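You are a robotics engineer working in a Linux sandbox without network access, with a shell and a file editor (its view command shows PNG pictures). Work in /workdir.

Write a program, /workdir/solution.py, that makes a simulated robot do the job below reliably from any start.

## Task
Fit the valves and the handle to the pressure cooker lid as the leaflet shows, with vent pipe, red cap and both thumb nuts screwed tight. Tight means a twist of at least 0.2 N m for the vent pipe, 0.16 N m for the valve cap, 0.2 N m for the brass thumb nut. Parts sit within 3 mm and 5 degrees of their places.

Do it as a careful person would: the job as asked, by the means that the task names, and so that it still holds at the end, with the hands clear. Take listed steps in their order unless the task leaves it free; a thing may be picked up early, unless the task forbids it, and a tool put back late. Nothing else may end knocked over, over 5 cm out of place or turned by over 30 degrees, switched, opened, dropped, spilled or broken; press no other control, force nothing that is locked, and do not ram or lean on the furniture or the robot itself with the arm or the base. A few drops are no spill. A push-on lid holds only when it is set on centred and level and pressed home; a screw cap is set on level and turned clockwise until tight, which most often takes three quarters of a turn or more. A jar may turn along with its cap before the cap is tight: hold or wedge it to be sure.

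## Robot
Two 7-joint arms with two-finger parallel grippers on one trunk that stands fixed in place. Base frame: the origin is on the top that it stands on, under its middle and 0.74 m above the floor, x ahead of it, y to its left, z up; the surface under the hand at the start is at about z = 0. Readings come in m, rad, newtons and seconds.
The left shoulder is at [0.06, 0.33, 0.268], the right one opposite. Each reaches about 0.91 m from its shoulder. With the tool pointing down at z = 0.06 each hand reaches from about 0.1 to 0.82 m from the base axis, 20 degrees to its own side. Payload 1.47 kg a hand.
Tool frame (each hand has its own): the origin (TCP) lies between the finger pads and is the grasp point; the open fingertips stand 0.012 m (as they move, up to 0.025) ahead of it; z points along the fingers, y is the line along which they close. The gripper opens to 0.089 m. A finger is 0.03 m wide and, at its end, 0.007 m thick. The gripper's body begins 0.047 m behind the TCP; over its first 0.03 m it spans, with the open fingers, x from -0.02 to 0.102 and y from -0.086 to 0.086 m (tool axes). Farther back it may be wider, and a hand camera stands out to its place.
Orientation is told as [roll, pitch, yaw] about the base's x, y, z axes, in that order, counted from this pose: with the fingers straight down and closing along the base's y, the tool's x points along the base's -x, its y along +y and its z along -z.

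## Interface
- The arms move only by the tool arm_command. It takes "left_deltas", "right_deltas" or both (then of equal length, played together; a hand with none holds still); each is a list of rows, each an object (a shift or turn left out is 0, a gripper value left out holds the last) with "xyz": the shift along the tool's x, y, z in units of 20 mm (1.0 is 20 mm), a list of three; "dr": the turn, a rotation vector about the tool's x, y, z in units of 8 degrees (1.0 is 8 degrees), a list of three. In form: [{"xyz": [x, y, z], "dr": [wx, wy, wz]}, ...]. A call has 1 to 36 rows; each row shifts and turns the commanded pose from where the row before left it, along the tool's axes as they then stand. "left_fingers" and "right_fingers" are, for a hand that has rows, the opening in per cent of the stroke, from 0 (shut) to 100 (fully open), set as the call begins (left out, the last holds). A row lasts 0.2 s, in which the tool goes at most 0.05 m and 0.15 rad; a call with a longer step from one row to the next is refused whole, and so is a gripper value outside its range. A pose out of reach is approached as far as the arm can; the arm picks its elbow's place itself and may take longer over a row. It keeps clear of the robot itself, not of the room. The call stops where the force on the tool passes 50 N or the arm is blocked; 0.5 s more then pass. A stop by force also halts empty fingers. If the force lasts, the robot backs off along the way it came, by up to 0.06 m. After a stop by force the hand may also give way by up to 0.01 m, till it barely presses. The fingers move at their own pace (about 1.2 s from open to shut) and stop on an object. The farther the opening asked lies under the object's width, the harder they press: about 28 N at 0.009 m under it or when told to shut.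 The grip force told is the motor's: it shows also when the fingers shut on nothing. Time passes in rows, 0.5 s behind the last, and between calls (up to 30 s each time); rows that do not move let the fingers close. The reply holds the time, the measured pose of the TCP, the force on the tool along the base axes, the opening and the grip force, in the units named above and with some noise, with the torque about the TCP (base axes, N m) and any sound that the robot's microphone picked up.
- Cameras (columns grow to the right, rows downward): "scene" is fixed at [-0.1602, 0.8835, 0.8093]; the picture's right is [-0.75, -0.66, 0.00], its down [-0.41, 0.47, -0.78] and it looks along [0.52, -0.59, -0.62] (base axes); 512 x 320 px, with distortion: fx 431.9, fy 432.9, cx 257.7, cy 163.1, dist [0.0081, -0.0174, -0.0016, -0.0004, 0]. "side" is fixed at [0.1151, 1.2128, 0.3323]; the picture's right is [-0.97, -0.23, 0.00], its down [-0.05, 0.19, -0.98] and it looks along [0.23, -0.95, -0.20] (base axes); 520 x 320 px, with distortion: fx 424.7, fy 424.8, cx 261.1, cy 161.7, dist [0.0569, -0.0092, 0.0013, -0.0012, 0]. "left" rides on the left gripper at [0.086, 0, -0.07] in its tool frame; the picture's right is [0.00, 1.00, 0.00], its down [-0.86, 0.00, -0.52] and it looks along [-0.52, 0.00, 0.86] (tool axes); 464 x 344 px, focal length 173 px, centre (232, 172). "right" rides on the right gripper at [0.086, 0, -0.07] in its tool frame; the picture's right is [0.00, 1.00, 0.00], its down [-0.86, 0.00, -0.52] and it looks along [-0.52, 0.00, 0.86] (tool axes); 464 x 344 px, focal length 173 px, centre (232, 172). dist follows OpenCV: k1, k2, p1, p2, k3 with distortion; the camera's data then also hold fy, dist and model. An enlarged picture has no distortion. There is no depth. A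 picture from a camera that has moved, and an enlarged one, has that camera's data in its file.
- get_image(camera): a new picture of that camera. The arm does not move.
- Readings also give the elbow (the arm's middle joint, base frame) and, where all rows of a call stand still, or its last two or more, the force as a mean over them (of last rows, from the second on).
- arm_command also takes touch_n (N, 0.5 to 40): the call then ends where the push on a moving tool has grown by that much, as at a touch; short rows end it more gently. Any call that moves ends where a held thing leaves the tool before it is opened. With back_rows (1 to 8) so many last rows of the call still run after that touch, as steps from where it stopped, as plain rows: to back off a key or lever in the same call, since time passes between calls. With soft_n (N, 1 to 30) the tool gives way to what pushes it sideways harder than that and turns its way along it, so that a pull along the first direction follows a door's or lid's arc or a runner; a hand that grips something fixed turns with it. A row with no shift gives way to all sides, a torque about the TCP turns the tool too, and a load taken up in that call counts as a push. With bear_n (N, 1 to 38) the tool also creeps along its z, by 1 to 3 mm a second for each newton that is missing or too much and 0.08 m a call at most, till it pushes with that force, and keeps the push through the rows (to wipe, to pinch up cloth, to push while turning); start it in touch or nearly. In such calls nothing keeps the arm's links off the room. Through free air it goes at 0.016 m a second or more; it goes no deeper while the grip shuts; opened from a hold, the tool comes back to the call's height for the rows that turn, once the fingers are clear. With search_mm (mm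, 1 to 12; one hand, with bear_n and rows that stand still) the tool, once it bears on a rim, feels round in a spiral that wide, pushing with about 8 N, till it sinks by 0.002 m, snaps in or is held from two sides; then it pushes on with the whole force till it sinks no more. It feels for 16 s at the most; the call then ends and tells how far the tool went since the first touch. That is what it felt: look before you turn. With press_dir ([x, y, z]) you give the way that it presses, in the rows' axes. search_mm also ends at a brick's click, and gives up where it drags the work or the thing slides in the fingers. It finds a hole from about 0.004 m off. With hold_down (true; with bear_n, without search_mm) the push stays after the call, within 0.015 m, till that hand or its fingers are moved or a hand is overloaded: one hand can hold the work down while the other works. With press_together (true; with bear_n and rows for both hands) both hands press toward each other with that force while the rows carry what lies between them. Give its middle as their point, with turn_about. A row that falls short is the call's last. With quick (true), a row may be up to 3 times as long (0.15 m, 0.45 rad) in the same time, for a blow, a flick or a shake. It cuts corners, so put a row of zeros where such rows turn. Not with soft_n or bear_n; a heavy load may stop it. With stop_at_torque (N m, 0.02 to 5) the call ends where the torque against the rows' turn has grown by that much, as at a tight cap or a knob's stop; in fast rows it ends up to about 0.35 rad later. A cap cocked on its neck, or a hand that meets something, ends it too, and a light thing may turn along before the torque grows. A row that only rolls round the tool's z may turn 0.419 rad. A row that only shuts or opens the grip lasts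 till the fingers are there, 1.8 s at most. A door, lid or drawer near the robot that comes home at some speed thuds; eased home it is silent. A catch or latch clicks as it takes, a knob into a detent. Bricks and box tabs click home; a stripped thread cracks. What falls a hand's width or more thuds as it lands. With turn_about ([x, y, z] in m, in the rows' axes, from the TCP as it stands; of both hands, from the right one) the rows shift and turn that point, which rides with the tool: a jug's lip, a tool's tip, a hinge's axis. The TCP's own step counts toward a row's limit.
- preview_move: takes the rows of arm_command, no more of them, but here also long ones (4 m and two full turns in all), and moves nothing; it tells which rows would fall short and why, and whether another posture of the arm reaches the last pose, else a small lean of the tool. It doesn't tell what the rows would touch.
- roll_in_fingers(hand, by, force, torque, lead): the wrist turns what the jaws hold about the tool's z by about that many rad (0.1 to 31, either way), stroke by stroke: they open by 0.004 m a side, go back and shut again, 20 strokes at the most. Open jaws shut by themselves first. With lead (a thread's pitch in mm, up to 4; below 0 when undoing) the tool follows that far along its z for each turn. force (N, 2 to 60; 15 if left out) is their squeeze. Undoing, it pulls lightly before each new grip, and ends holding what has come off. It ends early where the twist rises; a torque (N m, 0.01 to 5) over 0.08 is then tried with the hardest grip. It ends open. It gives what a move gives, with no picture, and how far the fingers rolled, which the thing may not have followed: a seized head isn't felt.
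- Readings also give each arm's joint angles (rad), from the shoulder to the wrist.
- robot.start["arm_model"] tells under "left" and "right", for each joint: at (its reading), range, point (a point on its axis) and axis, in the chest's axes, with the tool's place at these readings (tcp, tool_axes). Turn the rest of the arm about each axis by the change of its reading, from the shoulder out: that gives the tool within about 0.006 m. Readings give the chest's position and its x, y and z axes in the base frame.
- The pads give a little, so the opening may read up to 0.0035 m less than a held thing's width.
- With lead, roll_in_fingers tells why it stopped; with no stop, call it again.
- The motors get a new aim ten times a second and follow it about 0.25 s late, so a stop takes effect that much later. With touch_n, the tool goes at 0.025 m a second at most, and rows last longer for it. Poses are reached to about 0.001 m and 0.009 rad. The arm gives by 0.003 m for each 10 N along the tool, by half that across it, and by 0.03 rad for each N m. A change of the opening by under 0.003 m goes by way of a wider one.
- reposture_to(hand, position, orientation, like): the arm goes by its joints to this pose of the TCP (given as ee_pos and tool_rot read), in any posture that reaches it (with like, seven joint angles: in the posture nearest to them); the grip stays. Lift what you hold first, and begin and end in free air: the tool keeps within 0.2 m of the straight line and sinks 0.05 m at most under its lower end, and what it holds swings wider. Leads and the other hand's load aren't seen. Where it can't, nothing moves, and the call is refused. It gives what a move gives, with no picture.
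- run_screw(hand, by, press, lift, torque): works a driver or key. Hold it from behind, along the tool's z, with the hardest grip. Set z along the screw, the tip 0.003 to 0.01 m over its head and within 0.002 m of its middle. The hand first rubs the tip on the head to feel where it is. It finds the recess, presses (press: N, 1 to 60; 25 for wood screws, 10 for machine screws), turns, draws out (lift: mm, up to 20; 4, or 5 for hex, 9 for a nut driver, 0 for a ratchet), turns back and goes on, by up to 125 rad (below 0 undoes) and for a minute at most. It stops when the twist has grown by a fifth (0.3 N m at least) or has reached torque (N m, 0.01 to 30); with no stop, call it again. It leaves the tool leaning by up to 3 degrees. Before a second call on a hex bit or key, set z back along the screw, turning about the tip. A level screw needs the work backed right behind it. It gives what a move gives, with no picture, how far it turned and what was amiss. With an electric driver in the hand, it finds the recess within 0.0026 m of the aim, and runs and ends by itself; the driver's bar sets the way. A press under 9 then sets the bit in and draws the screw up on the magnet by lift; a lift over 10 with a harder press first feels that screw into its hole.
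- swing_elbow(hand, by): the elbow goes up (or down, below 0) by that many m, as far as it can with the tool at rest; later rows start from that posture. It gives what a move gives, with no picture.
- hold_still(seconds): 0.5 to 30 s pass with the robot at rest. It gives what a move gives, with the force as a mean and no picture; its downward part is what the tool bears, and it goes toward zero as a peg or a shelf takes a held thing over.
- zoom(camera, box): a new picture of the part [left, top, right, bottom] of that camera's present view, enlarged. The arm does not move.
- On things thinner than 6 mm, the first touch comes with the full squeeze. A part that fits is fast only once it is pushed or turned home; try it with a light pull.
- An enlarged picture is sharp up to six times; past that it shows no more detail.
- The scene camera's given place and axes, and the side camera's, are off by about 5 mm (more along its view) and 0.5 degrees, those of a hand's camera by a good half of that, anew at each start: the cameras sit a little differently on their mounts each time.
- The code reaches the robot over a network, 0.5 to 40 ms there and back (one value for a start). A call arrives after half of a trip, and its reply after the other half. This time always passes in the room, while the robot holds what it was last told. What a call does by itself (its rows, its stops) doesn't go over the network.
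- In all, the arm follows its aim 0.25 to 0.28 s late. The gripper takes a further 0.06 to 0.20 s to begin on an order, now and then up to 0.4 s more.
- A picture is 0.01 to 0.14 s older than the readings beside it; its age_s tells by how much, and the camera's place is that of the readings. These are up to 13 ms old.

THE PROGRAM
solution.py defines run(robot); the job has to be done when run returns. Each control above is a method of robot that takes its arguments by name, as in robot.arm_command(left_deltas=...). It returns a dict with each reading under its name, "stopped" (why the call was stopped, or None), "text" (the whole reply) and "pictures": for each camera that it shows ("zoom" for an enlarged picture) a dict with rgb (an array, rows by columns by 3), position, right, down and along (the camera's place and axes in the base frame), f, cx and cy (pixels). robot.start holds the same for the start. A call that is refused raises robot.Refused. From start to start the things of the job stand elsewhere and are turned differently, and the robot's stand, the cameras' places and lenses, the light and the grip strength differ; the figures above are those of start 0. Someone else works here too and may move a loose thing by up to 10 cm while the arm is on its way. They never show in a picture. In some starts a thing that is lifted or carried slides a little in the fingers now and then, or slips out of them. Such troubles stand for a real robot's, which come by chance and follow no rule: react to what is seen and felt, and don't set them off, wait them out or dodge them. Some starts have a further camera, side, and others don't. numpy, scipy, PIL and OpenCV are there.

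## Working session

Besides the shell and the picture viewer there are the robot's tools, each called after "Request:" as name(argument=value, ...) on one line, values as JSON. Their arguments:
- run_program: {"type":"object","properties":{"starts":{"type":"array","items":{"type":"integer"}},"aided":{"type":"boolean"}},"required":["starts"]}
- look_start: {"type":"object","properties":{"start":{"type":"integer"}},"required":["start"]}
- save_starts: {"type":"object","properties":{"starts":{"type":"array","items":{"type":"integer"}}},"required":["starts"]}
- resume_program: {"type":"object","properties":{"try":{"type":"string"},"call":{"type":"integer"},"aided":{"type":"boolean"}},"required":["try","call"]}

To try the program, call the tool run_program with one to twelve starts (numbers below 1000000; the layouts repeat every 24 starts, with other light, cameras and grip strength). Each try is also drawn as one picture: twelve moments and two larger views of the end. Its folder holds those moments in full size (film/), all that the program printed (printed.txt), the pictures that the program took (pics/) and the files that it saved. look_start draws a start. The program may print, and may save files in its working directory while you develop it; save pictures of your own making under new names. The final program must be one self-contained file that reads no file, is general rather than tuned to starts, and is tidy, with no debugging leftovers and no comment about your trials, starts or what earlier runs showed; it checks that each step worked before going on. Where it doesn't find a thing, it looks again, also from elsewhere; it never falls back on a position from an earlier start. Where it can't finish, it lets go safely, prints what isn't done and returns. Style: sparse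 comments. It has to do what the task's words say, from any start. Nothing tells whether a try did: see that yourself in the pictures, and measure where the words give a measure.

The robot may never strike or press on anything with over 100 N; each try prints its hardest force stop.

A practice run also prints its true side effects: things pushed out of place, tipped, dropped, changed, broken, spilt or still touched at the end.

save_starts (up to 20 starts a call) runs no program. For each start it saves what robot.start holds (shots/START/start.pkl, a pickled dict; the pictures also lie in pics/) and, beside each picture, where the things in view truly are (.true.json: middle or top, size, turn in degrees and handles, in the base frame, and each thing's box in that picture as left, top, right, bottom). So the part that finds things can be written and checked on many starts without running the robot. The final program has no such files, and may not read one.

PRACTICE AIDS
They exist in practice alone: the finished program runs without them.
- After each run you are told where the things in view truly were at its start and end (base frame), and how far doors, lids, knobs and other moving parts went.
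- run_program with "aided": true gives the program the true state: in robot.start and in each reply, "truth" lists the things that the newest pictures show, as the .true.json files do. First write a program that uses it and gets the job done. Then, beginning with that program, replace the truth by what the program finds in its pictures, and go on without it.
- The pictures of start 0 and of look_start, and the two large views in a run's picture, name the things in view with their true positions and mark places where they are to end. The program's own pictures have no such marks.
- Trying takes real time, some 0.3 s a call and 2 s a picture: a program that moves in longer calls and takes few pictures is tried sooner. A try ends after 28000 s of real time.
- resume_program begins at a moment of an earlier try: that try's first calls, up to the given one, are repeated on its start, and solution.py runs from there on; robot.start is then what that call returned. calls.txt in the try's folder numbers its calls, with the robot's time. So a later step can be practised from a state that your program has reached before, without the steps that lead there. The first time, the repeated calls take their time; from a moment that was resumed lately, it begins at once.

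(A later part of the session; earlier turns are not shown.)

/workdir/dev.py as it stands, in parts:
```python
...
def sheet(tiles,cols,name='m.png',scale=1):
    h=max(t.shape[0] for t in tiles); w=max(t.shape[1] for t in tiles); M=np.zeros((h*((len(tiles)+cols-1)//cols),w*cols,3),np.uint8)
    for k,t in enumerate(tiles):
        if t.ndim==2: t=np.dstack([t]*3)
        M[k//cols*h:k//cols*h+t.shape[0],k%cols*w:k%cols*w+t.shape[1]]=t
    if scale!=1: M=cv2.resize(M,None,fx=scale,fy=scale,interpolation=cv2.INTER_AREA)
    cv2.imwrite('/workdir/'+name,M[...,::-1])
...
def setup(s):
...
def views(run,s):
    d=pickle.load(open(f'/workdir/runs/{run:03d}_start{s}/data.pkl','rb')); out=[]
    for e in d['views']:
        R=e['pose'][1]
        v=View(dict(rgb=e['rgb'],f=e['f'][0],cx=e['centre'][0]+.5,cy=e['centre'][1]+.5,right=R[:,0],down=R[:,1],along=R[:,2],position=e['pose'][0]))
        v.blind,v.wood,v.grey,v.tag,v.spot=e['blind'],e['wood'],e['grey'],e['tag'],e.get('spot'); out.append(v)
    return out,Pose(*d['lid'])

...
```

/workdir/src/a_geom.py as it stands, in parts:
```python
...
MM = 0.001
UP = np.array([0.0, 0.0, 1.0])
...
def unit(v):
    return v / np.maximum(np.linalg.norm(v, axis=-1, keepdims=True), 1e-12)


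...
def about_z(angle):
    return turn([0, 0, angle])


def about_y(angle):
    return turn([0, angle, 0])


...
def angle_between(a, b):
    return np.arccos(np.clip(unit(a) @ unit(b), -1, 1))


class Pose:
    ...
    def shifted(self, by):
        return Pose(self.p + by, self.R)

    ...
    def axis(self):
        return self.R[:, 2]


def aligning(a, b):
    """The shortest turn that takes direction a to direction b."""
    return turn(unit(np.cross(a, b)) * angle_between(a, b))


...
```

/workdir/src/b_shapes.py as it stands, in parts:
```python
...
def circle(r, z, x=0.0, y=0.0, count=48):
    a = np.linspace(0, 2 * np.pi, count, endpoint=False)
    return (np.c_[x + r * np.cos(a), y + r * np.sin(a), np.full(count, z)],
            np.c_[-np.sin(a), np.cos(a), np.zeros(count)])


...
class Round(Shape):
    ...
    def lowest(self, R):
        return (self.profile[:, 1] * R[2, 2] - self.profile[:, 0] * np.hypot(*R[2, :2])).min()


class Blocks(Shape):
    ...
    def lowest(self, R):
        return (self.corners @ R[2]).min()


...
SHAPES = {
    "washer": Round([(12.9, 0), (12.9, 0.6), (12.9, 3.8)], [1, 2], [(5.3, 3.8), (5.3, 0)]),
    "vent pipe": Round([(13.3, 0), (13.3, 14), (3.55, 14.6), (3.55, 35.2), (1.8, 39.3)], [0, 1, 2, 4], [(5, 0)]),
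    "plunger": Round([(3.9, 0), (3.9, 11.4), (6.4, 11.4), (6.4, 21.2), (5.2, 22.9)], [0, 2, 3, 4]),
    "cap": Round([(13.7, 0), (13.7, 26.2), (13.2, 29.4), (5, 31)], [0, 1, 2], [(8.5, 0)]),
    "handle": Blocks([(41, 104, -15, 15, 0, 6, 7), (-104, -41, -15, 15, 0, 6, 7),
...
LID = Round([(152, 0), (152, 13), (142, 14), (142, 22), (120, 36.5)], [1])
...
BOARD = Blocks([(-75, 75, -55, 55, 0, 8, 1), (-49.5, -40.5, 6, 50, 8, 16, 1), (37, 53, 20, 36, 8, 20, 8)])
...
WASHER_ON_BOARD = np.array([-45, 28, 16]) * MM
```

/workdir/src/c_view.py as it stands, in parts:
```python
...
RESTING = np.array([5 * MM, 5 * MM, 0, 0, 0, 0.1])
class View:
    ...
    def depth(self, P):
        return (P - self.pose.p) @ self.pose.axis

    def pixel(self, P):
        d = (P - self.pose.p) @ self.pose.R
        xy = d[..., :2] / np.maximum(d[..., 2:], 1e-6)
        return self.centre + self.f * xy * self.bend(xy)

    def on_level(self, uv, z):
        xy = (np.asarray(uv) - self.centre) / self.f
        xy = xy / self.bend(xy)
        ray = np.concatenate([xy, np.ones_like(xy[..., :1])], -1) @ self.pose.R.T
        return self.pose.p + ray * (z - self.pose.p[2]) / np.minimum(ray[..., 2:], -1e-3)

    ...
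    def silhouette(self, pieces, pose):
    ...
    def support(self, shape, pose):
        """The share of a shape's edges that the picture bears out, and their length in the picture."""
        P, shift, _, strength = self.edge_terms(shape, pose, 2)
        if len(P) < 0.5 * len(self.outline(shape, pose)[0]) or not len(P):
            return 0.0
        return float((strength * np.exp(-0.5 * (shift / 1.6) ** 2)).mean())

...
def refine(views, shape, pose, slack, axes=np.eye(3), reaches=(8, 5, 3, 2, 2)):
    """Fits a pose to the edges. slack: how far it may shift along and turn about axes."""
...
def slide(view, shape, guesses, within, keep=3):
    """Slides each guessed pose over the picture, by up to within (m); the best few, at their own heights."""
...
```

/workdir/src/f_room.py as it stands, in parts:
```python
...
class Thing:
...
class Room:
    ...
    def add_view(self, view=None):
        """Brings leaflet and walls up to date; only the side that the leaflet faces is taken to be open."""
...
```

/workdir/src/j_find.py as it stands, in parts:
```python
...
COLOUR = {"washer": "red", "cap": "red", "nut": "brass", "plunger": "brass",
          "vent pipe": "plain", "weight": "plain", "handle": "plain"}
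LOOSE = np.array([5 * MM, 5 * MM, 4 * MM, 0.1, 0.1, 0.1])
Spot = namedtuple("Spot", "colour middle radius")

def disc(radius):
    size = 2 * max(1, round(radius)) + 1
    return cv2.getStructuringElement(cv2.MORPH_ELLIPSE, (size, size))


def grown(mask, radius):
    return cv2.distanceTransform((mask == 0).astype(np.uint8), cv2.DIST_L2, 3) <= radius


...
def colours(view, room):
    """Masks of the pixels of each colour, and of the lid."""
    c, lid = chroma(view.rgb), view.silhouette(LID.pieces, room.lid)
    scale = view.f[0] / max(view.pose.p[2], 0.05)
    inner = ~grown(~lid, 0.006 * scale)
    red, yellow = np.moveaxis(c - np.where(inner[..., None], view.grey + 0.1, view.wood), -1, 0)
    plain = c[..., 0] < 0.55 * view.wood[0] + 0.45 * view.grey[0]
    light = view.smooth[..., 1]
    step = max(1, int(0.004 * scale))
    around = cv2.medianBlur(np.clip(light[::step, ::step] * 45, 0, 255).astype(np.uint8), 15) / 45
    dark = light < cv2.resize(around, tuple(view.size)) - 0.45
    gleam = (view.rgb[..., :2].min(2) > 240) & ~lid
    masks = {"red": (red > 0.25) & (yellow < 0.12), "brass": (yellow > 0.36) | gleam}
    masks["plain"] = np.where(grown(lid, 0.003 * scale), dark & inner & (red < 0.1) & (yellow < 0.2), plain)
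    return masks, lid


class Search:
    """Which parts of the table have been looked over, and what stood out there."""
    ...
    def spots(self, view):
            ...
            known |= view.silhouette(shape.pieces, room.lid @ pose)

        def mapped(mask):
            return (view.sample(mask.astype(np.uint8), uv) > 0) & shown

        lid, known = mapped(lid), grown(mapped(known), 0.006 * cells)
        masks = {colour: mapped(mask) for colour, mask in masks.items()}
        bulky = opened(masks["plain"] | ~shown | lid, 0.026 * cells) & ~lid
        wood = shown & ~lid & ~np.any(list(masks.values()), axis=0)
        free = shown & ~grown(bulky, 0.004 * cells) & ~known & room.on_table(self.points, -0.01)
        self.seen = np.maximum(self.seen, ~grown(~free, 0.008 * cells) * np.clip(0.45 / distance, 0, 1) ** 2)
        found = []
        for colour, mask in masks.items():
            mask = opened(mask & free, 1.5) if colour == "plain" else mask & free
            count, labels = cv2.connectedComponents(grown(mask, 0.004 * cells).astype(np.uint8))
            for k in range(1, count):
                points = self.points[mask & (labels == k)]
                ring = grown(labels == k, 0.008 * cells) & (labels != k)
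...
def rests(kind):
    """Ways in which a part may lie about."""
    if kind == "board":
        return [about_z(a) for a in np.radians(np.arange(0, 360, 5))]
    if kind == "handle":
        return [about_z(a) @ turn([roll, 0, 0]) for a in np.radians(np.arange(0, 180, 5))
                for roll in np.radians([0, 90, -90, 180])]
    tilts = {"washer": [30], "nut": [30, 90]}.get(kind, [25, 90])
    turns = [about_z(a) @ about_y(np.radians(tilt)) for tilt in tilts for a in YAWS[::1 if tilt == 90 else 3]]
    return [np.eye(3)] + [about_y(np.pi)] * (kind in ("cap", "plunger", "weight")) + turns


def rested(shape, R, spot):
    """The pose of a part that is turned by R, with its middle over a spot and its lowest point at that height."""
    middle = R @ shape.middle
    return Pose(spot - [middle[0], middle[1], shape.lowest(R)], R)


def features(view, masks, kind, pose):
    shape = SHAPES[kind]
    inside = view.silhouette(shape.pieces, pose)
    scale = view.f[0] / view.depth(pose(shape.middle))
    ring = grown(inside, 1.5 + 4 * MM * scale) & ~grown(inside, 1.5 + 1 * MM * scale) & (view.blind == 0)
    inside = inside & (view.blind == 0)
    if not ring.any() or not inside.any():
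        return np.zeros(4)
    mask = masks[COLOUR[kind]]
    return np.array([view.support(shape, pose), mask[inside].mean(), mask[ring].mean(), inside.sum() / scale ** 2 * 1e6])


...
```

```bash
cd /workdir; python3 - <<'E'
import re
s=open('src/j_find.py').read()
a=s.index('def disc(radius):'); b=s.index('def grown(')
s=s[:a]+s[b:]
a=s.index('def features(')
s=s[:a]+'''def rating(view, masks, kind, pose):
    """Counts the edges that the picture bears out, and the part's colour within them but not round them."""
    shape, mask = SHAPES[kind], masks[COLOUR[kind]]
    inside = view.silhouette(shape.pieces, pose)
    scale = view.f[0] / view.depth(pose(shape.middle))
    ring = grown(inside, 1.5 + 4 * MM * scale) & ~grown(inside, 1.5 + 1 * MM * scale) & (view.blind == 0)
    inside &= view.blind == 0
    if not ring.any() or not inside.any() or mask[inside].mean() < 0.2:
        return 0.0
    return view.support(shape, pose) + 0.5 * min(mask[inside].mean(), 0.6) - 0.5 * mask[ring].mean()


def lowered(view, shape, pose, level):
    """The pose that looks the same from the camera and rests at that height."""
    middle = pose(shape.middle)
    return pose.shifted(view.on_level(view.pixel(middle), middle[2] - pose.p[2] + level - shape.lowest(pose.R)) - middle)


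def squared(kind, pose):
    """The nearest pose that stands or lies true, if there is one close by."""
    shape, R = SHAPES[kind], pose.R
    if kind in ("washer", "nut") and R[2, 2] < 0:
        R = R @ about_y(np.pi)
    flat = R[:, 1] if kind == "handle" else unit(np.cross(R[:, 2], np.cross(UP, R[:, 2])))
    for direction in R[:, 2], -R[:, 2], flat, -flat:
        if angle_between(direction, UP) < np.radians(8) and direction.any():
            R = aligning(direction, UP) @ R
            break
    return Pose(pose(shape.middle) - R @ shape.middle, R)


def candidates(view, kind, near, within, level):
    shape = SHAPES[kind]
    guesses = [lowered(view, shape, Pose(near - R @ shape.middle, R), level) for R in rests(kind)]
    upright = [guess for guess in guesses if guess.axis[2] > 0.999]
    return [squared(kind, refine([view], shape, guess, LOOSE, reaches=(5, 3, 2, 2)))
            for guess in slide(view, shape, upright, within, 1) + slide(view, shape, guesses, within, 3)]


def recognise(view, room, kinds, near, within):
    """The part that best explains the picture round a point, and its rating."""
    masks, rated = colours(view, room)[0], []
    for kind in kinds:
        for level in room.levels(near, kind):
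            for pose in candidates(view, kind, near, within, level):
                thing = Thing(kind, lowered(view, SHAPES[kind], pose, level))
                rated.append((rating(view, masks, kind, pose) + 0.06 * (pose.axis[2] > 0.999), thing))
    return max(rated, key=lambda r: r[0])


def board_under(view, washer):
    """The parts board, if the washer lies on its rib."""
    top = view.on_level(view.pixel(washer.middle), WASHER_ON_BOARD[2] + washer.shape.middle[2]) - washer.shape.middle
    guesses = [Pose(top - R @ WASHER_ON_BOARD, R) for R in map(about_z, np.radians(np.arange(0, 360, 4)))]
    fits = [refine([view], BOARD, guess, RESTING) for guess in slide(view, BOARD, guesses, 0.012)]
    return max(((view.support(BOARD, fit), Thing("board", fit)) for fit in fits), key=lambda r: r[0])
'''
s=s.replace('''    if kind == "board":
        return [about_z(a) for a in np.radians(np.arange(0, 360, 5))]
''','')
a=s.index('def rested('); b=s.index('def rating(')
s=s[:a]+s[b:]
open('src/j_find.py','w').write(s)
s=open('src/f_room.py').read()
s+='''
    def levels(self, spot, kind):
        """The same, with the heights on the board while it isn't known where that is."""
        level = self.level(spot)
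        if kind == "washer" and level < LID.height:
            return sorted({level, WASHER_ON_BOARD[2]})
        return [level]
'''
open('src/f_room.py','w').write(s)
E
cat > t.py <<'E'
exec(open('/workdir/dev.py').read())
tiles=[]
for s in map(int,sys.argv[1:]):
    V,lid=views(14,s); room,arms=setup(s); T=room.loose; room.lid=lid; room.loose=[]
    last=None; out=[]
    for i,v in enumerate(V):
        if v.tag=='zoom':
            sp=Spot(*v.spot); t0=time.time()
            kinds=[k for k in COLOUR if COLOUR[k]==sp.colour and (k!='handle' or sp.radius>0.03)]
            r,th=recognise(v,room,kinds,sp.middle,sp.radius+0.005); last=th
            near=min([t for t in T if t.kind!='board'],key=lambda t:np.linalg.norm((t.middle-th.middle)[:2]))
            d=np.linalg.norm((near.middle-th.middle)[:2])*1000
            ok=near.kind==th.kind and d<15
            ang=np.degrees(angle_between(near.pose.axis,th.pose.axis)) if abs(near.pose.axis[2])>.99 else abs(np.degrees(np.arccos(near.pose.axis[2])-np.arccos(th.pose.axis[2])))
            out.append(f"{i}:{th.kind[:4]} {r:.2f} "+(f"d{d:.0f}"+(f" ANG{ang:.0f}" if ang>5 else '') if ok else f"[x {near.kind[:4] if d<40 else ''}]"))
        if v.tag=='board' and last.kind=='washer':
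            r,b=board_under(v,last); tb=[t for t in T if t.kind=='board'][0]
            out.append(f"{i}:BOARD {r:.2f} d{np.linalg.norm((b.pose.p-tb.pose.p)[:2])*1000:.0f} a{np.degrees(angle_between(b.pose.R[:,0],tb.pose.R[:,0])):.0f}")
    print(s,' | '.join(out))
E
(time python3 t.py 0 1 2 3 4 5 > a.txt) 2>&1 | grep real & python3 t.py 6 7 8 9 10 11 > b.txt; wait; cat a.txt b.txt
```

```text
real	2m36.471s
0 1:wash 0.85 [x cap] | 2:BOARD 0.23 d351 a4 | 3:wash 0.06 [x plun] | 4:nut 1.09 d1 | 5:vent 1.19 d3 | 6:weig 1.18 d2 | 8:cap 1.21 d2 | 10:vent 0.92 [x nut] | 11:hand 1.22 d1 | 13:wash 1.34 d1 | 14:BOARD 0.76 d3 a0 | 15:weig 1.21 d0 | 17:weig 0.51 [x ] | 18:weig 0.69 [x ] | 20:vent 0.06 [x ] | 21:vent 0.25 [x ] | 22:weig 0.18 [x ] | 23:vent 0.06 [x nut]
1 1:wash 1.25 d1 | 2:BOARD 0.94 d2 a0 | 3:wash 0.06 [x plun] | 4:hand 0.86 d2 | 5:vent 0.17 [x ] | 6:vent 0.47 [x hand] | 7:vent 0.70 [x ] | 8:weig 1.26 d2 | 9:vent 1.24 d1 | 11:wash 0.06 [x nut] | 12:cap 1.22 d1 | 14:nut 1.08 d1 | 15:weig 0.25 [x ] | 16:vent 0.11 [x ] | 17:vent 0.08 [x ] | 18:vent 0.13 [x ] | 19:vent 0.75 [x nut] | 20:vent 0.06 [x ] | 21:vent 1.16 d2 | 23:weig 1.24 d1 | 24:vent 0.21 [x ] | 26:hand 1.13 d0 | 27:weig 0.38 [x ] | 30:vent 0.13 [x ]
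2 1:cap 1.23 d2 | 3:wash 1.32 d1 | 4:BOARD 0.85 d6 a1 | 5:nut 1.11 d0 | 6:nut 1.12 d0 | 7:vent 0.12 [x ] | 8:hand 1.05 d1 | 9:vent 0.25 [x ] | 11:nut 0.06 [x ] | 12:hand 1.02 d1 | 13:vent 0.06 [x ] | 14:weig 0.50 [x ] | 15:vent 1.18 d1 | 16:vent 0.83 d4 | 17:weig 1.15 d2
3 1:wash 0.06 [x nut] | 2:wash 1.31 d0 | 3:BOARD 0.80 d6 a0 | 4:nut 1.14 d2 | 5:vent 0.23 [x ] | 6:vent 0.56 [x nut] | 7:hand 0.85 d1 | 8:weig 0.70 [x ] | 9:vent 0.24 [x hand] | 10:vent 0.51 [x ] | 11:vent 1.18 d0 | 13:cap 1.24 d2 | 15:wash 0.06 [x plun] | 16:weig 0.30 [x ] | 17:weig 0.24 [x ] | 18:weig 1.20 d0 | 20:wash 0.06 [x nut] | 21:BOARD 0.33 d626 a84 | 22:vent 0.19 [x ] | 23:vent 0.28 [x ] | 26:weig 0.33 [x ] | 27:weig 0.10 [x ] | 29:vent 0.06 [x ] | 30:hand 1.22 d0
4 1:wash 0.06 [x nut] | 2:BOARD 0.28 d493 a103 | 3:wash 1.30 d1 | 4:BOARD 0.73 d3 a0 | 5:cap 1.23 d0 | 7:wash 0.06 [x plun] | 8:vent 0.15 [x ] | 9:vent 0.67 [x nut] | 10:weig 0.12 [x ] | 11:vent 0.17 [x ] | 12:vent 0.13 [x ] | 13:vent 0.43 [x nut] | 14:vent 0.12 [x ] | 15:weig 0.10 [x ] | 16:vent 0.06 [x ] | 17:vent 1.24 d1 | 18:weig 1.21 d0 | 20:cap 1.26 d1 | 22:nut 0.06 [x wash] | 23:vent 0.60 [x ] | 24:hand 0.78 d4 | 25:vent 0.58 [x ] | 26:weig 1.18 d1 | 28:cap 1.23 d1 | 30:weig 0.58 [x ] | 32:nut 0.84 d6 ANG28 | 33:vent 0.14 [x ] | 34:vent 0.77 [x nut] | 35:hand 1.17 d1 | 37:vent 0.76 [x vent] | 39:nut 0.06 [x ]
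5 1:cap 1.12 d1 | 3:wash 1.32 d1 | 4:BOARD 0.78 d5 a0 | 5:plun 1.06 d0 | 6:vent 1.19 d1 | 7:weig 1.14 d1 | 9:nut 1.06 d0 | 10:weig 0.42 [x ] | 11:hand 0.93 d0 | 12:weig 0.50 [x ] | 14:nut 1.07 d2 | 15:weig 0.60 [x hand] | 18:weig 0.10 [x ]
6 1:wash 0.06 [x nut] | 2:wash 0.06 [x nut] | 3:BOARD 0.25 d536 a19 | 4:wash 1.31 d1 | 5:BOARD 0.66 d2 a1 | 6:nut 1.08 d2 | 7:nut 1.10 d1 | 8:plun 1.19 d0 | 9:nut 0.06 [x ] | 10:weig 0.51 [x ] | 11:vent 1.21 d1 | 12:weig 1.13 d1 | 14:hand 1.04 d2 | 15:vent 0.27 [x hand] | 17:cap 1.25 d1 | 19:vent 0.73 d14 | 22:weig 0.19 [x ] | 23:vent 0.22 [x ] | 24:weig 0.16 [x ] | 25:vent 0.06 [x ] | 26:vent 0.22 [x ] | 27:vent 0.09 [x ] | 28:vent 0.66 [x hand] | 29:vent 0.17 [x ]
7 1:wash 0.06 [x nut] | 2:wash 0.06 [x nut] | 3:BOARD 0.32 d487 a0 | 4:wash 1.31 d1 | 5:BOARD 0.78 d5 a0 | 6:cap 1.23 d1 | 8:wash 0.06 [x plun] | 9:nut 1.12 d1 | 10:vent 1.09 d10 | 11:weig 0.54 d15 ANG180 | 13:plun 0.63 [x wash] | 14:plun 0.49 [x ] | 15:plun 0.58 [x ] | 16:hand 1.04 d0 | 17:vent 0.25 [x ] | 18:weig 1.15 d1 | 20:weig 0.18 [x ] | 21:vent 0.07 [x ] | 22:weig 1.22 d1
8 1:wash 0.06 [x nut] | 2:BOARD 0.14 d492 a33 | 3:cap 1.26 d7 | 5:wash 1.30 d1 | 6:BOARD 0.81 d4 a0 | 7:nut 1.17 d0 | 8:hand 1.13 d1 | 9:weig 1.24 d1 | 10:vent 1.22 d0 | 12:wash 1.34 d1 | 13:BOARD 0.89 d1 a0 | 14:wash 0.06 [x wash] | 15:BOARD 0.40 d45 a0 | 16:wash 0.06 [x ] | 17:wash 0.06 [x ] | 18:BOARD 0.61 d27 a90 | 19:plun 1.19 d0 | 20:vent 0.06 [x ] | 22:hand 0.95 d1 | 23:vent 0.55 [x hand] | 24:vent 0.71 [x ] | 25:vent 0.21 [x ] | 26:vent 0.18 [x ] | 27:vent 0.24 [x ] | 29:nut 1.21 d0 | 30:vent 0.06 [x ] | 31:vent 0.19 [x ] | 32:vent 0.46 [x ] | 33:weig 0.27 [x nut] | 35:weig 0.76 [x ] | 37:cap 1.28 d9 | 39:weig 1.20 d1
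9 1:wash 0.06 [x nut] | 2:BOARD 0.42 d588 a148 | 3:cap 1.22 d1 | 5:wash 0.06 [x nut] | 6:wash 1.32 d1 | 7:BOARD 0.87 d6 a1 | 8:nut 1.12 d2 | 9:vent 0.06 [x ] | 10:hand 1.19 d2 | 11:weig 0.60 [x ] | 13:wash 0.06 [x ] | 14:wash 0.06 [x plun] | 15:plun 0.55 [x ] | 16:nut 0.06 [x ] | 17:vent 1.18 d1 | 18:weig 1.24 d1 | 20:hand 0.96 d4 | 21:weig 0.52 [x ] | 22:vent 0.16 [x ] | 23:vent 0.10 [x ] | 26:wash 0.06 [x nut] | 27:cap 1.25 d4 | 29:hand 0.77 d6 | 31:wash 0.06 [x ]
10 1:cap 0.06 [x nut] | 2:wash 0.06 [x nut] | 3:wash 0.06 [x plun] | 4:wash 1.33 d0 | 5:BOARD 0.87 d6 a0 | 6:wash 0.11 [x cap] | 7:BOARD 0.55 d132 a87 | 8:weig 0.11 [x ] | 9:vent 0.33 [x ] | 10:hand 1.00 d2 | 11:vent 0.06 [x ] | 12:vent 0.21 [x ] | 13:weig 0.35 [x ] | 14:vent 0.06 [x nut] | 16:cap 1.23 d2 | 18:vent 1.21 d1 | 19:weig 1.19 d2 | 21:wash 0.06 [x nut] | 22:weig 0.12 [x ] | 23:weig 0.19 [x nut] | 24:weig 1.06 d2 | 26:vent 0.37 [x ] | 27:hand 0.97 d7 | 30:nut 1.09 d1 | 31:vent 0.58 [x ]Traceback (most recent call last):
  File "/workdir/t.py", line 17, in <module>
    r,b=board_under(v,last); tb=[t for t in T if t.kind=='board'][0]
                                ~~~~~~~~~~~~~~~~~~~~~~~~~~~~~~~~~^^^
IndexError: list index out of range
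```

```bash
cd /workdir; cat > t1.py <<'E'
exec(open('/workdir/dev.py').read())
tiles=[]
for s in map(int,sys.argv[1:]):
    V,lid=views(14,s); room,arms=setup(s); T=[t for t in room.loose if t.kind!='board']; room.lid=lid; room.loose=[]
    S=Search(room,lid.p,0.48); hit={id(t):[] for t in T}; false=0; n=0
    for v in V:
        if v.tag=='wide':
            room.add_view(v); n+=1; im=v.rgb.copy(); im[v.blind>0]//=2
            for sp in S.spots(v):
                near=min(T,key=lambda t:np.linalg.norm((t.middle-sp.middle)[:2])-t.shape.reach)
                ok=np.linalg.norm((near.middle-sp.middle)[:2])<0.02+(0.09 if near.kind=='handle' else 0)
                if ok: hit[id(near)].append(f"{n}{sp.colour[0]}")
                else: false+=1
                u=v.pixel(sp.middle); cv2.circle(im,tuple(u.astype(int)),int(sp.radius*v.f[0]/v.depth(sp.middle))+3,{'red':(255,0,0),'brass':(255,255,0),'plain':(0,255,255)}[sp.colour],1)
            if n<=4: tiles.append(im)
    print(s,'views',n,'false',false,' | '.join(f"{t.kind[:4]} {','.join(hit[id(t)])}" for t in T))
sheet(tiles[:12],4)
E
python3 t1.py 6 7 8 9 10 11 > b.txt; python3 t1.py 1 4 3 0 2 5 > a.txt; cat a.txt b.txt
```

```text
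1 views 6 false 14 wash 1r,2r,3r | weig 1b,1p,3b,3p,5p | plun 1b,2b,3b | hand 1p,1p,1p,2p,4p | vent 1p,2p,3b,3p | cap 2r,3r | nut 2b,2p,4b | nut 2b,2p,4b
4 views 6 false 23 wash 1r,2r,3r,5r,6r | weig 1b,1p,2p,3p,5p,6p | plun 1b,2b,5b,6b | hand 2p,2p,2p,4p | vent 1p,3p,5p | cap 1r,2r,5r,6r | nut 1b,2b,4b | nut 1b,4b,4p
3 views 6 false 11 wash 1r,2r,4r,5r | weig 2b,2p,5p | plun 2b,5b | hand 1p,1p,1p,1p,2p,2p,3p,6p | vent 1p,2b,2p,4p,5b,5p | cap 2r,2b,5r | nut 1b,1p,4b | nut 1b,1p,3b,6b
0 views 6 false 7 wash 3r | weig 1p,3p | plun 1b,3b | hand 2p,4p,5p,6p | vent 1p,3b,3p | cap 1r,2r,4r,5r | nut 1b,2b,4b,5b,5p | nut 2b,2p,4b,5b,6b
2 views 2 false 5 wash 1r,2r | weig 2p | plun 2b | hand 1p,1p,2p,2p | vent 2p | cap 1r,1b,2r | nut 1b | nut 1b
5 views 6 false 1 wash 1r,4r | weig 1p,4p | plun 1b,4b | hand 2p,2p,2p,3p | vent 1p,4p | cap 1r,4r | nut 2b,3b,6b | nut 3b,5b,5p,6b
6 views 6 false 11 wash 1r,3r,6r | weig 1p,3b,3p,6p | plun 1b,2b,3b,6b | hand 1p,2p,2p,4p,5p | vent 1p,3p,6p | cap 3r,6r | nut 1b,4b | nut 1b,4b
7 views 3 false 6 wash 1r,2r,3r | weig 1p,2p,3p | plun 1b,2b,3b | hand 2p,2p | vent 1p,3p | cap 1r,2r,3r,3b | nut 1b | nut 1b
8 views 6 false 10 wash 1r,2r,6r | weig 1p,4b,4p,6p | plun 2b,5b,6b | hand 1p,3p,3p,3p,3p,4p,5p | vent 1p,2p,5p,6p | cap 1r,1b,2r,6r | nut 4b,6b | nut 1b,4b,6b
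9 views 6 false 12 wash 1r,1b,1b,2r,2b,4r | weig 2b,2p,6b,6p | plun 2b,6b | hand 1p,1p,3b,3p,3p,5p,5p,6p | vent 2b,2p,4p,6p | cap 1r,1b,2r,4r,4b,5r,5b | nut 1b,2b,3b,3p,6b | nut 1b,5b
10 views 6 false 5 wash 1r,2r,3r,5r | weig 2p,3p,5p | plun 1b,3b,5b | hand 1p,1p,1p,1p,1p,4p,6p | vent 2p | cap 1r,2r,2b,3r,5r,5b | nut 1b,3b,5b,6b | nut 1b,1p,6b
11 views 6 false 8 wash 1r,2r,6r | weig 6b,6p | plun 1b,2b,6b | hand 1p,2p,4p,5p,5p | vent 2p,6p | cap 2r,3r,6r | nut 1b | nut 1b,2b,4b,5b
```

View /workdir/m.png

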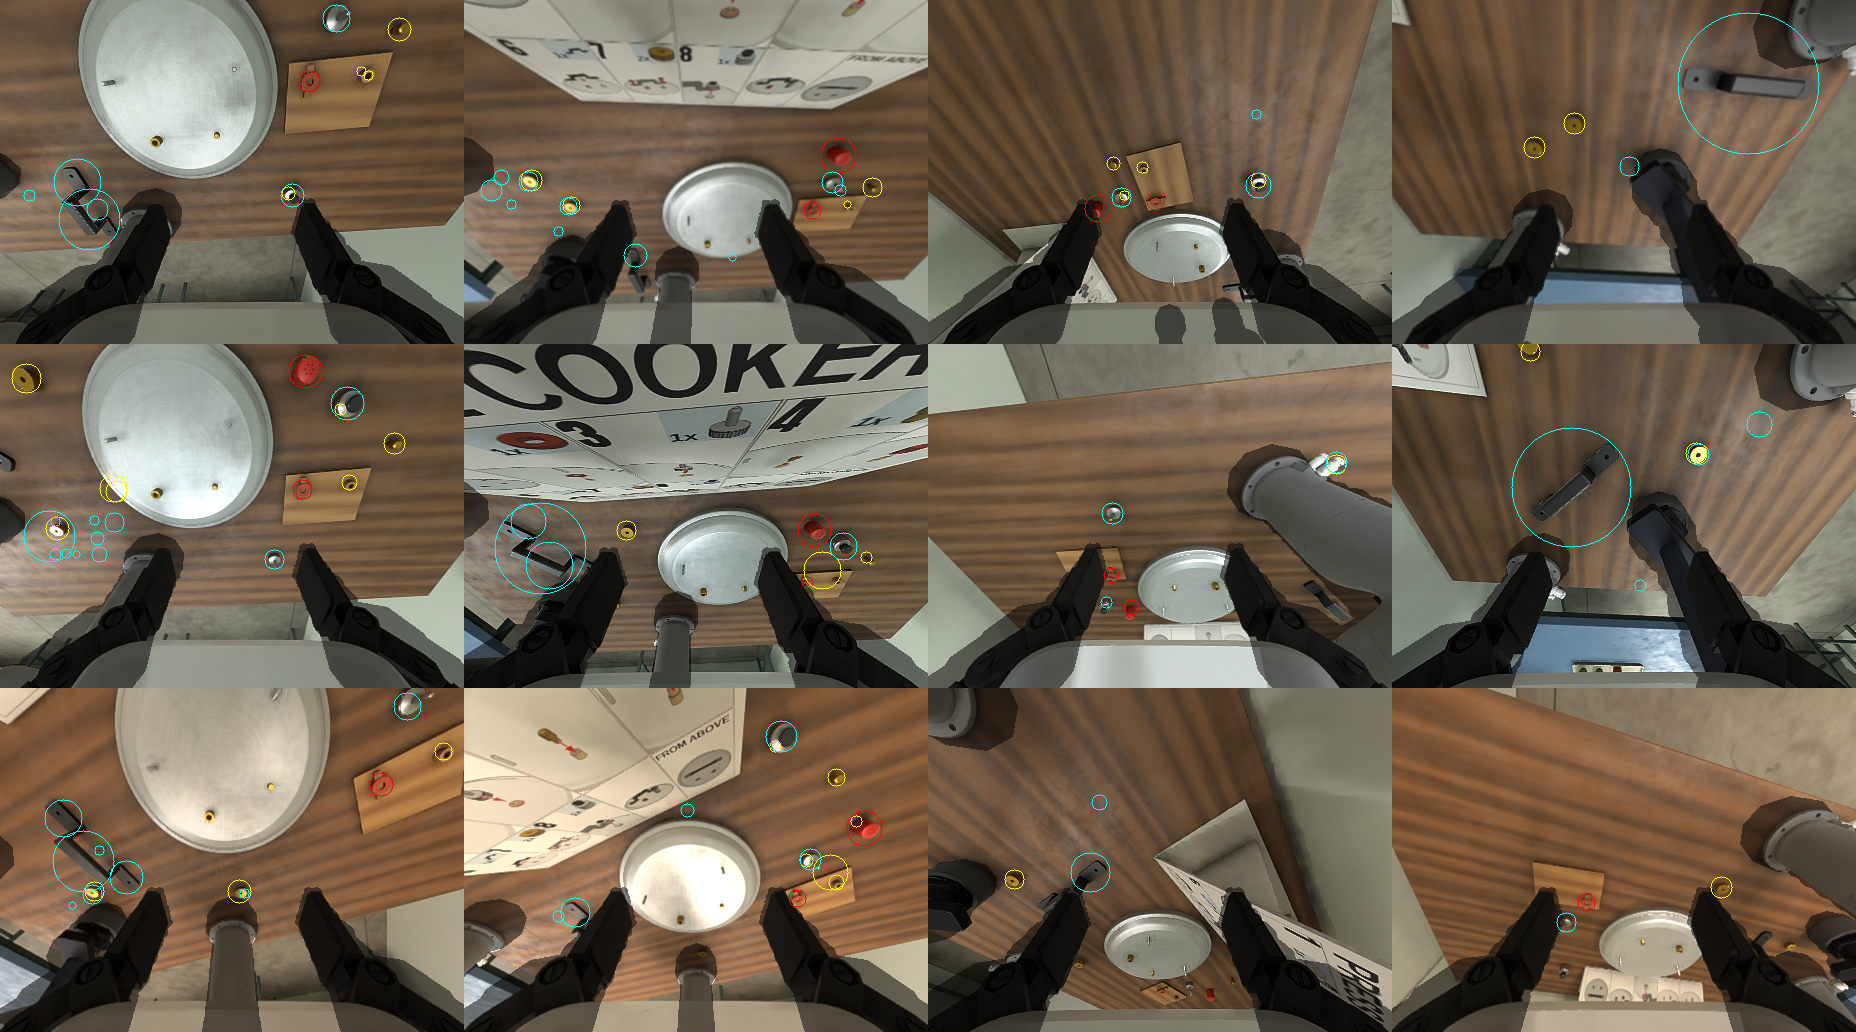

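```bash
cd /workdir; cat > t2.py <<'E'
exec(open('/workdir/dev.py').read())
tiles=[]
for s,k in (3,0),(4,0),(1,0),(10,0):
    V,lid=views(14,s); room,arms=setup(s); room.lid=lid
    v=[v for v in V if v.tag=='wide'][k]
    m,l=colours(v,room)
    tiles.append(v.rgb); tiles.append((np.dstack([m['red'],m['brass'],m['plain']])*255).astype(np.uint8))
    g=np.hypot(cv2.Sobel(v.smooth,-1,1,0),cv2.Sobel(v.smooth,-1,0,1)).max(2)/8
    tiles.append(np.clip(g/0.25*255,0,255).astype(np.uint8))
sheet(tiles,3)
E
python3 t2.py
```

```text
(no output)
```

View /workdir/m.png

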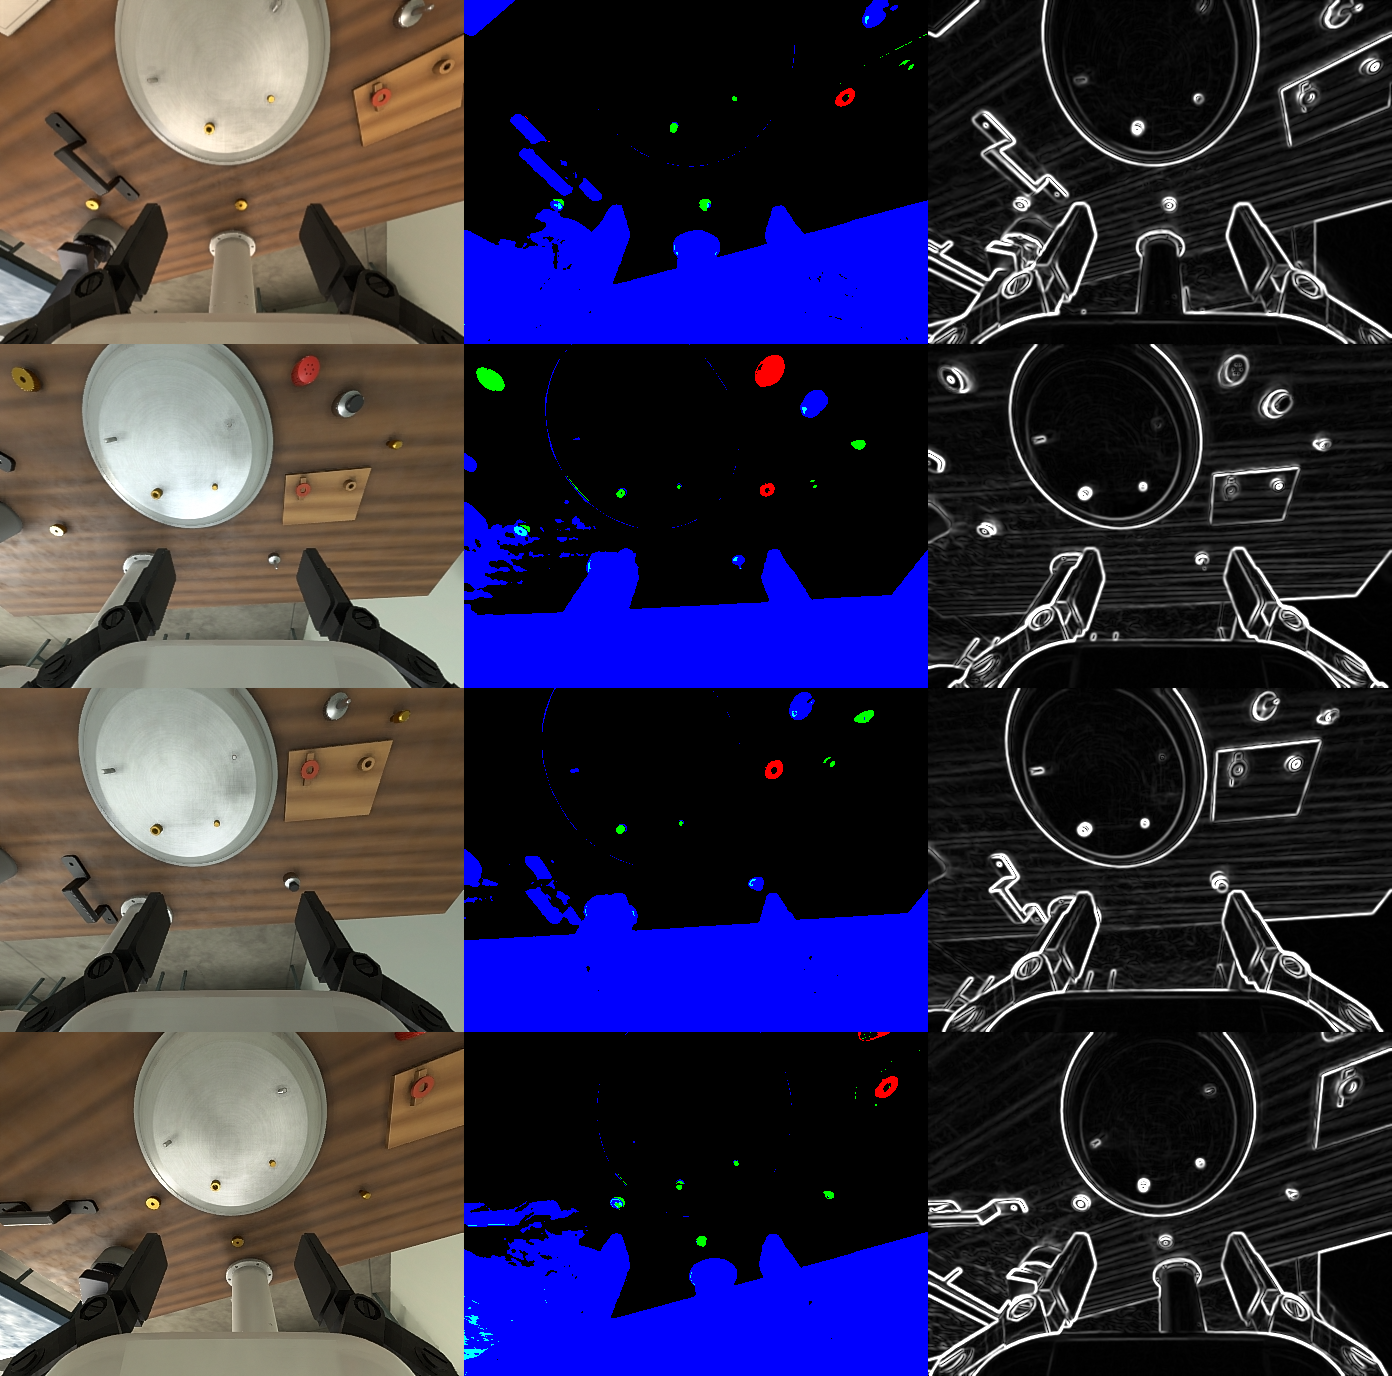

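```bash
cd /workdir; python3 - <<'E'
s=open('src/j_find.py').read()
s=s.replace('''    dark = light < cv2.resize(around, tuple(view.size)) - 0.45
''','''    shade = cv2.resize(around, tuple(view.size)) - light
''')
s=s.replace('''    masks["plain"] = np.where(grown(lid, 0.003 * scale), dark & inner & (red < 0.1) & (yellow < 0.2), plain)
''','''    masks["plain"] = np.where(grown(lid, 0.003 * scale), (shade > 0.45) & inner & (red < 0.1) & (yellow < 0.2),
                              plain | (shade > 0.6) & (red < 0) & (yellow < 0.1))
''')
s=s.replace('''        wood = shown & ~lid & ~np.any(list(masks.values()), axis=0)
''','''        slope = np.hypot(cv2.Sobel(view.smooth, -1, 1, 0), cv2.Sobel(view.smooth, -1, 0, 1)).max(2) / 8
        masks["plain"] &= grown(mapped(slope > 0.13), 0.006 * cells)
        wood = shown & ~lid & ~np.any(list(masks.values()), axis=0)
''')
open('src/j_find.py','w').write(s)
E
python3 t1.py 6 7 8 9 10 11 > b.txt; python3 t1.py 1 4 3 0 2 5 > a.txt; cat a.txt b.txt
```

```text
1 views 6 false 7 wash 1r,2r,3r | weig 1b,1p,3b,3p,5p | plun 1b,2b,3b | hand 1p,1p,2p,2p,4p,4p | vent 1p,2p,3b,3p | cap 2r,3r | nut 2b,2p,4b | nut 2b,2p,4b
4 views 6 false 12 wash 1r,2r,3r,5r,6r | weig 1b,1p,2p,3p,5p,6p | plun 1b,2b,5b,6b | hand 1p,2p,2p,2p,4p | vent 1p,3p,5p | cap 1r,2r,5r,6r | nut 1b,2b,4b | nut 1b,1p,4b,4p
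3 views 6 false 6 wash 1r,2r,4r,5r | weig 2b,2p,5p | plun 2b,5b | hand 1p,1p,1p,2p,3p,3p,6p | vent 1p,2b,2p,4p,5b,5p | cap 2r,2b,5r | nut 1b,1p,4b | nut 1b,1p,3b,6b
0 views 6 false 3 wash 3r | weig 1p,3p | plun 1b,3b | hand 2p,2p,4p,5p,6p,6p,6p | vent 1p,3b,3p | cap 1r,2r,4r,5r | nut 1b,2b,4b,5b,5p | nut 2b,2p,4b,5b,6b
2 views 2 false 4 wash 1r,2r | weig 2p | plun 2b | hand 1p,2p | vent 2p | cap 1r,1b,2r | nut 1b | nut 1b
5 views 6 false 1 wash 1r,4r | weig 1p,4p | plun 1b,4b | hand 2p,2p,3p,3p,3p | vent 1p,4p | cap 1r,4r | nut 2b,3b,6b | nut 3b,5b,5p,6b
6 views 6 false 4 wash 1r,3r,6r | weig 1p,3b,3p,6p | plun 1b,2b,3b,6b | hand 1p,2p,2p,4p,4p,4p,4p,4p,5p,5p | vent 1p,3p,6p | cap 3r,6r | nut 1b,4b | nut 1b,4b
7 views 3 false 4 wash 1r,2r,3r | weig 1p,2p,3p | plun 1b,2b,3b | hand 2p | vent 1p,3p | cap 1r,2r,3r,3b | nut 1b | nut 1b
8 views 6 false 4 wash 1r,2r,6r | weig 1p,4b,4p,6p | plun 2b,5b,6b | hand 1p,1p,3p,3p,4p,5p | vent 1p,2p,5p,6p | cap 1r,1b,2r,6r | nut 4b,6b | nut 1b,4b,6b
9 views 6 false 10 wash 1r,1b,1b,2r,2b,4r | weig 2b,2p,6b,6p | plun 2b,6b | hand 1p,1p,1p,3b,3p,5p,5p,6p | vent 2b,2p,4p,6p | cap 1r,1b,2r,4r,4b,5r,5b | nut 1b,2b,3b,3p,6b | nut 1b,5b
10 views 6 false 2 wash 1r,2r,3r,5r | weig 2p,3p,5p | plun 1b,3b,5b | hand 1p,4p,4p,4p,4p,6p | vent 2p | cap 1r,2r,2b,3r,5r,5b | nut 1b,3b,5b,6b | nut 1b,1p,6b
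11 views 6 false 6 wash 1r,2r,6r | weig 6b,6p | plun 1b,2b,6b | hand 1p,1p,2p,4p,5p | vent 2p,6p | cap 2r,3r,6r | nut 1b | nut 1b,2b,4b,5b
```

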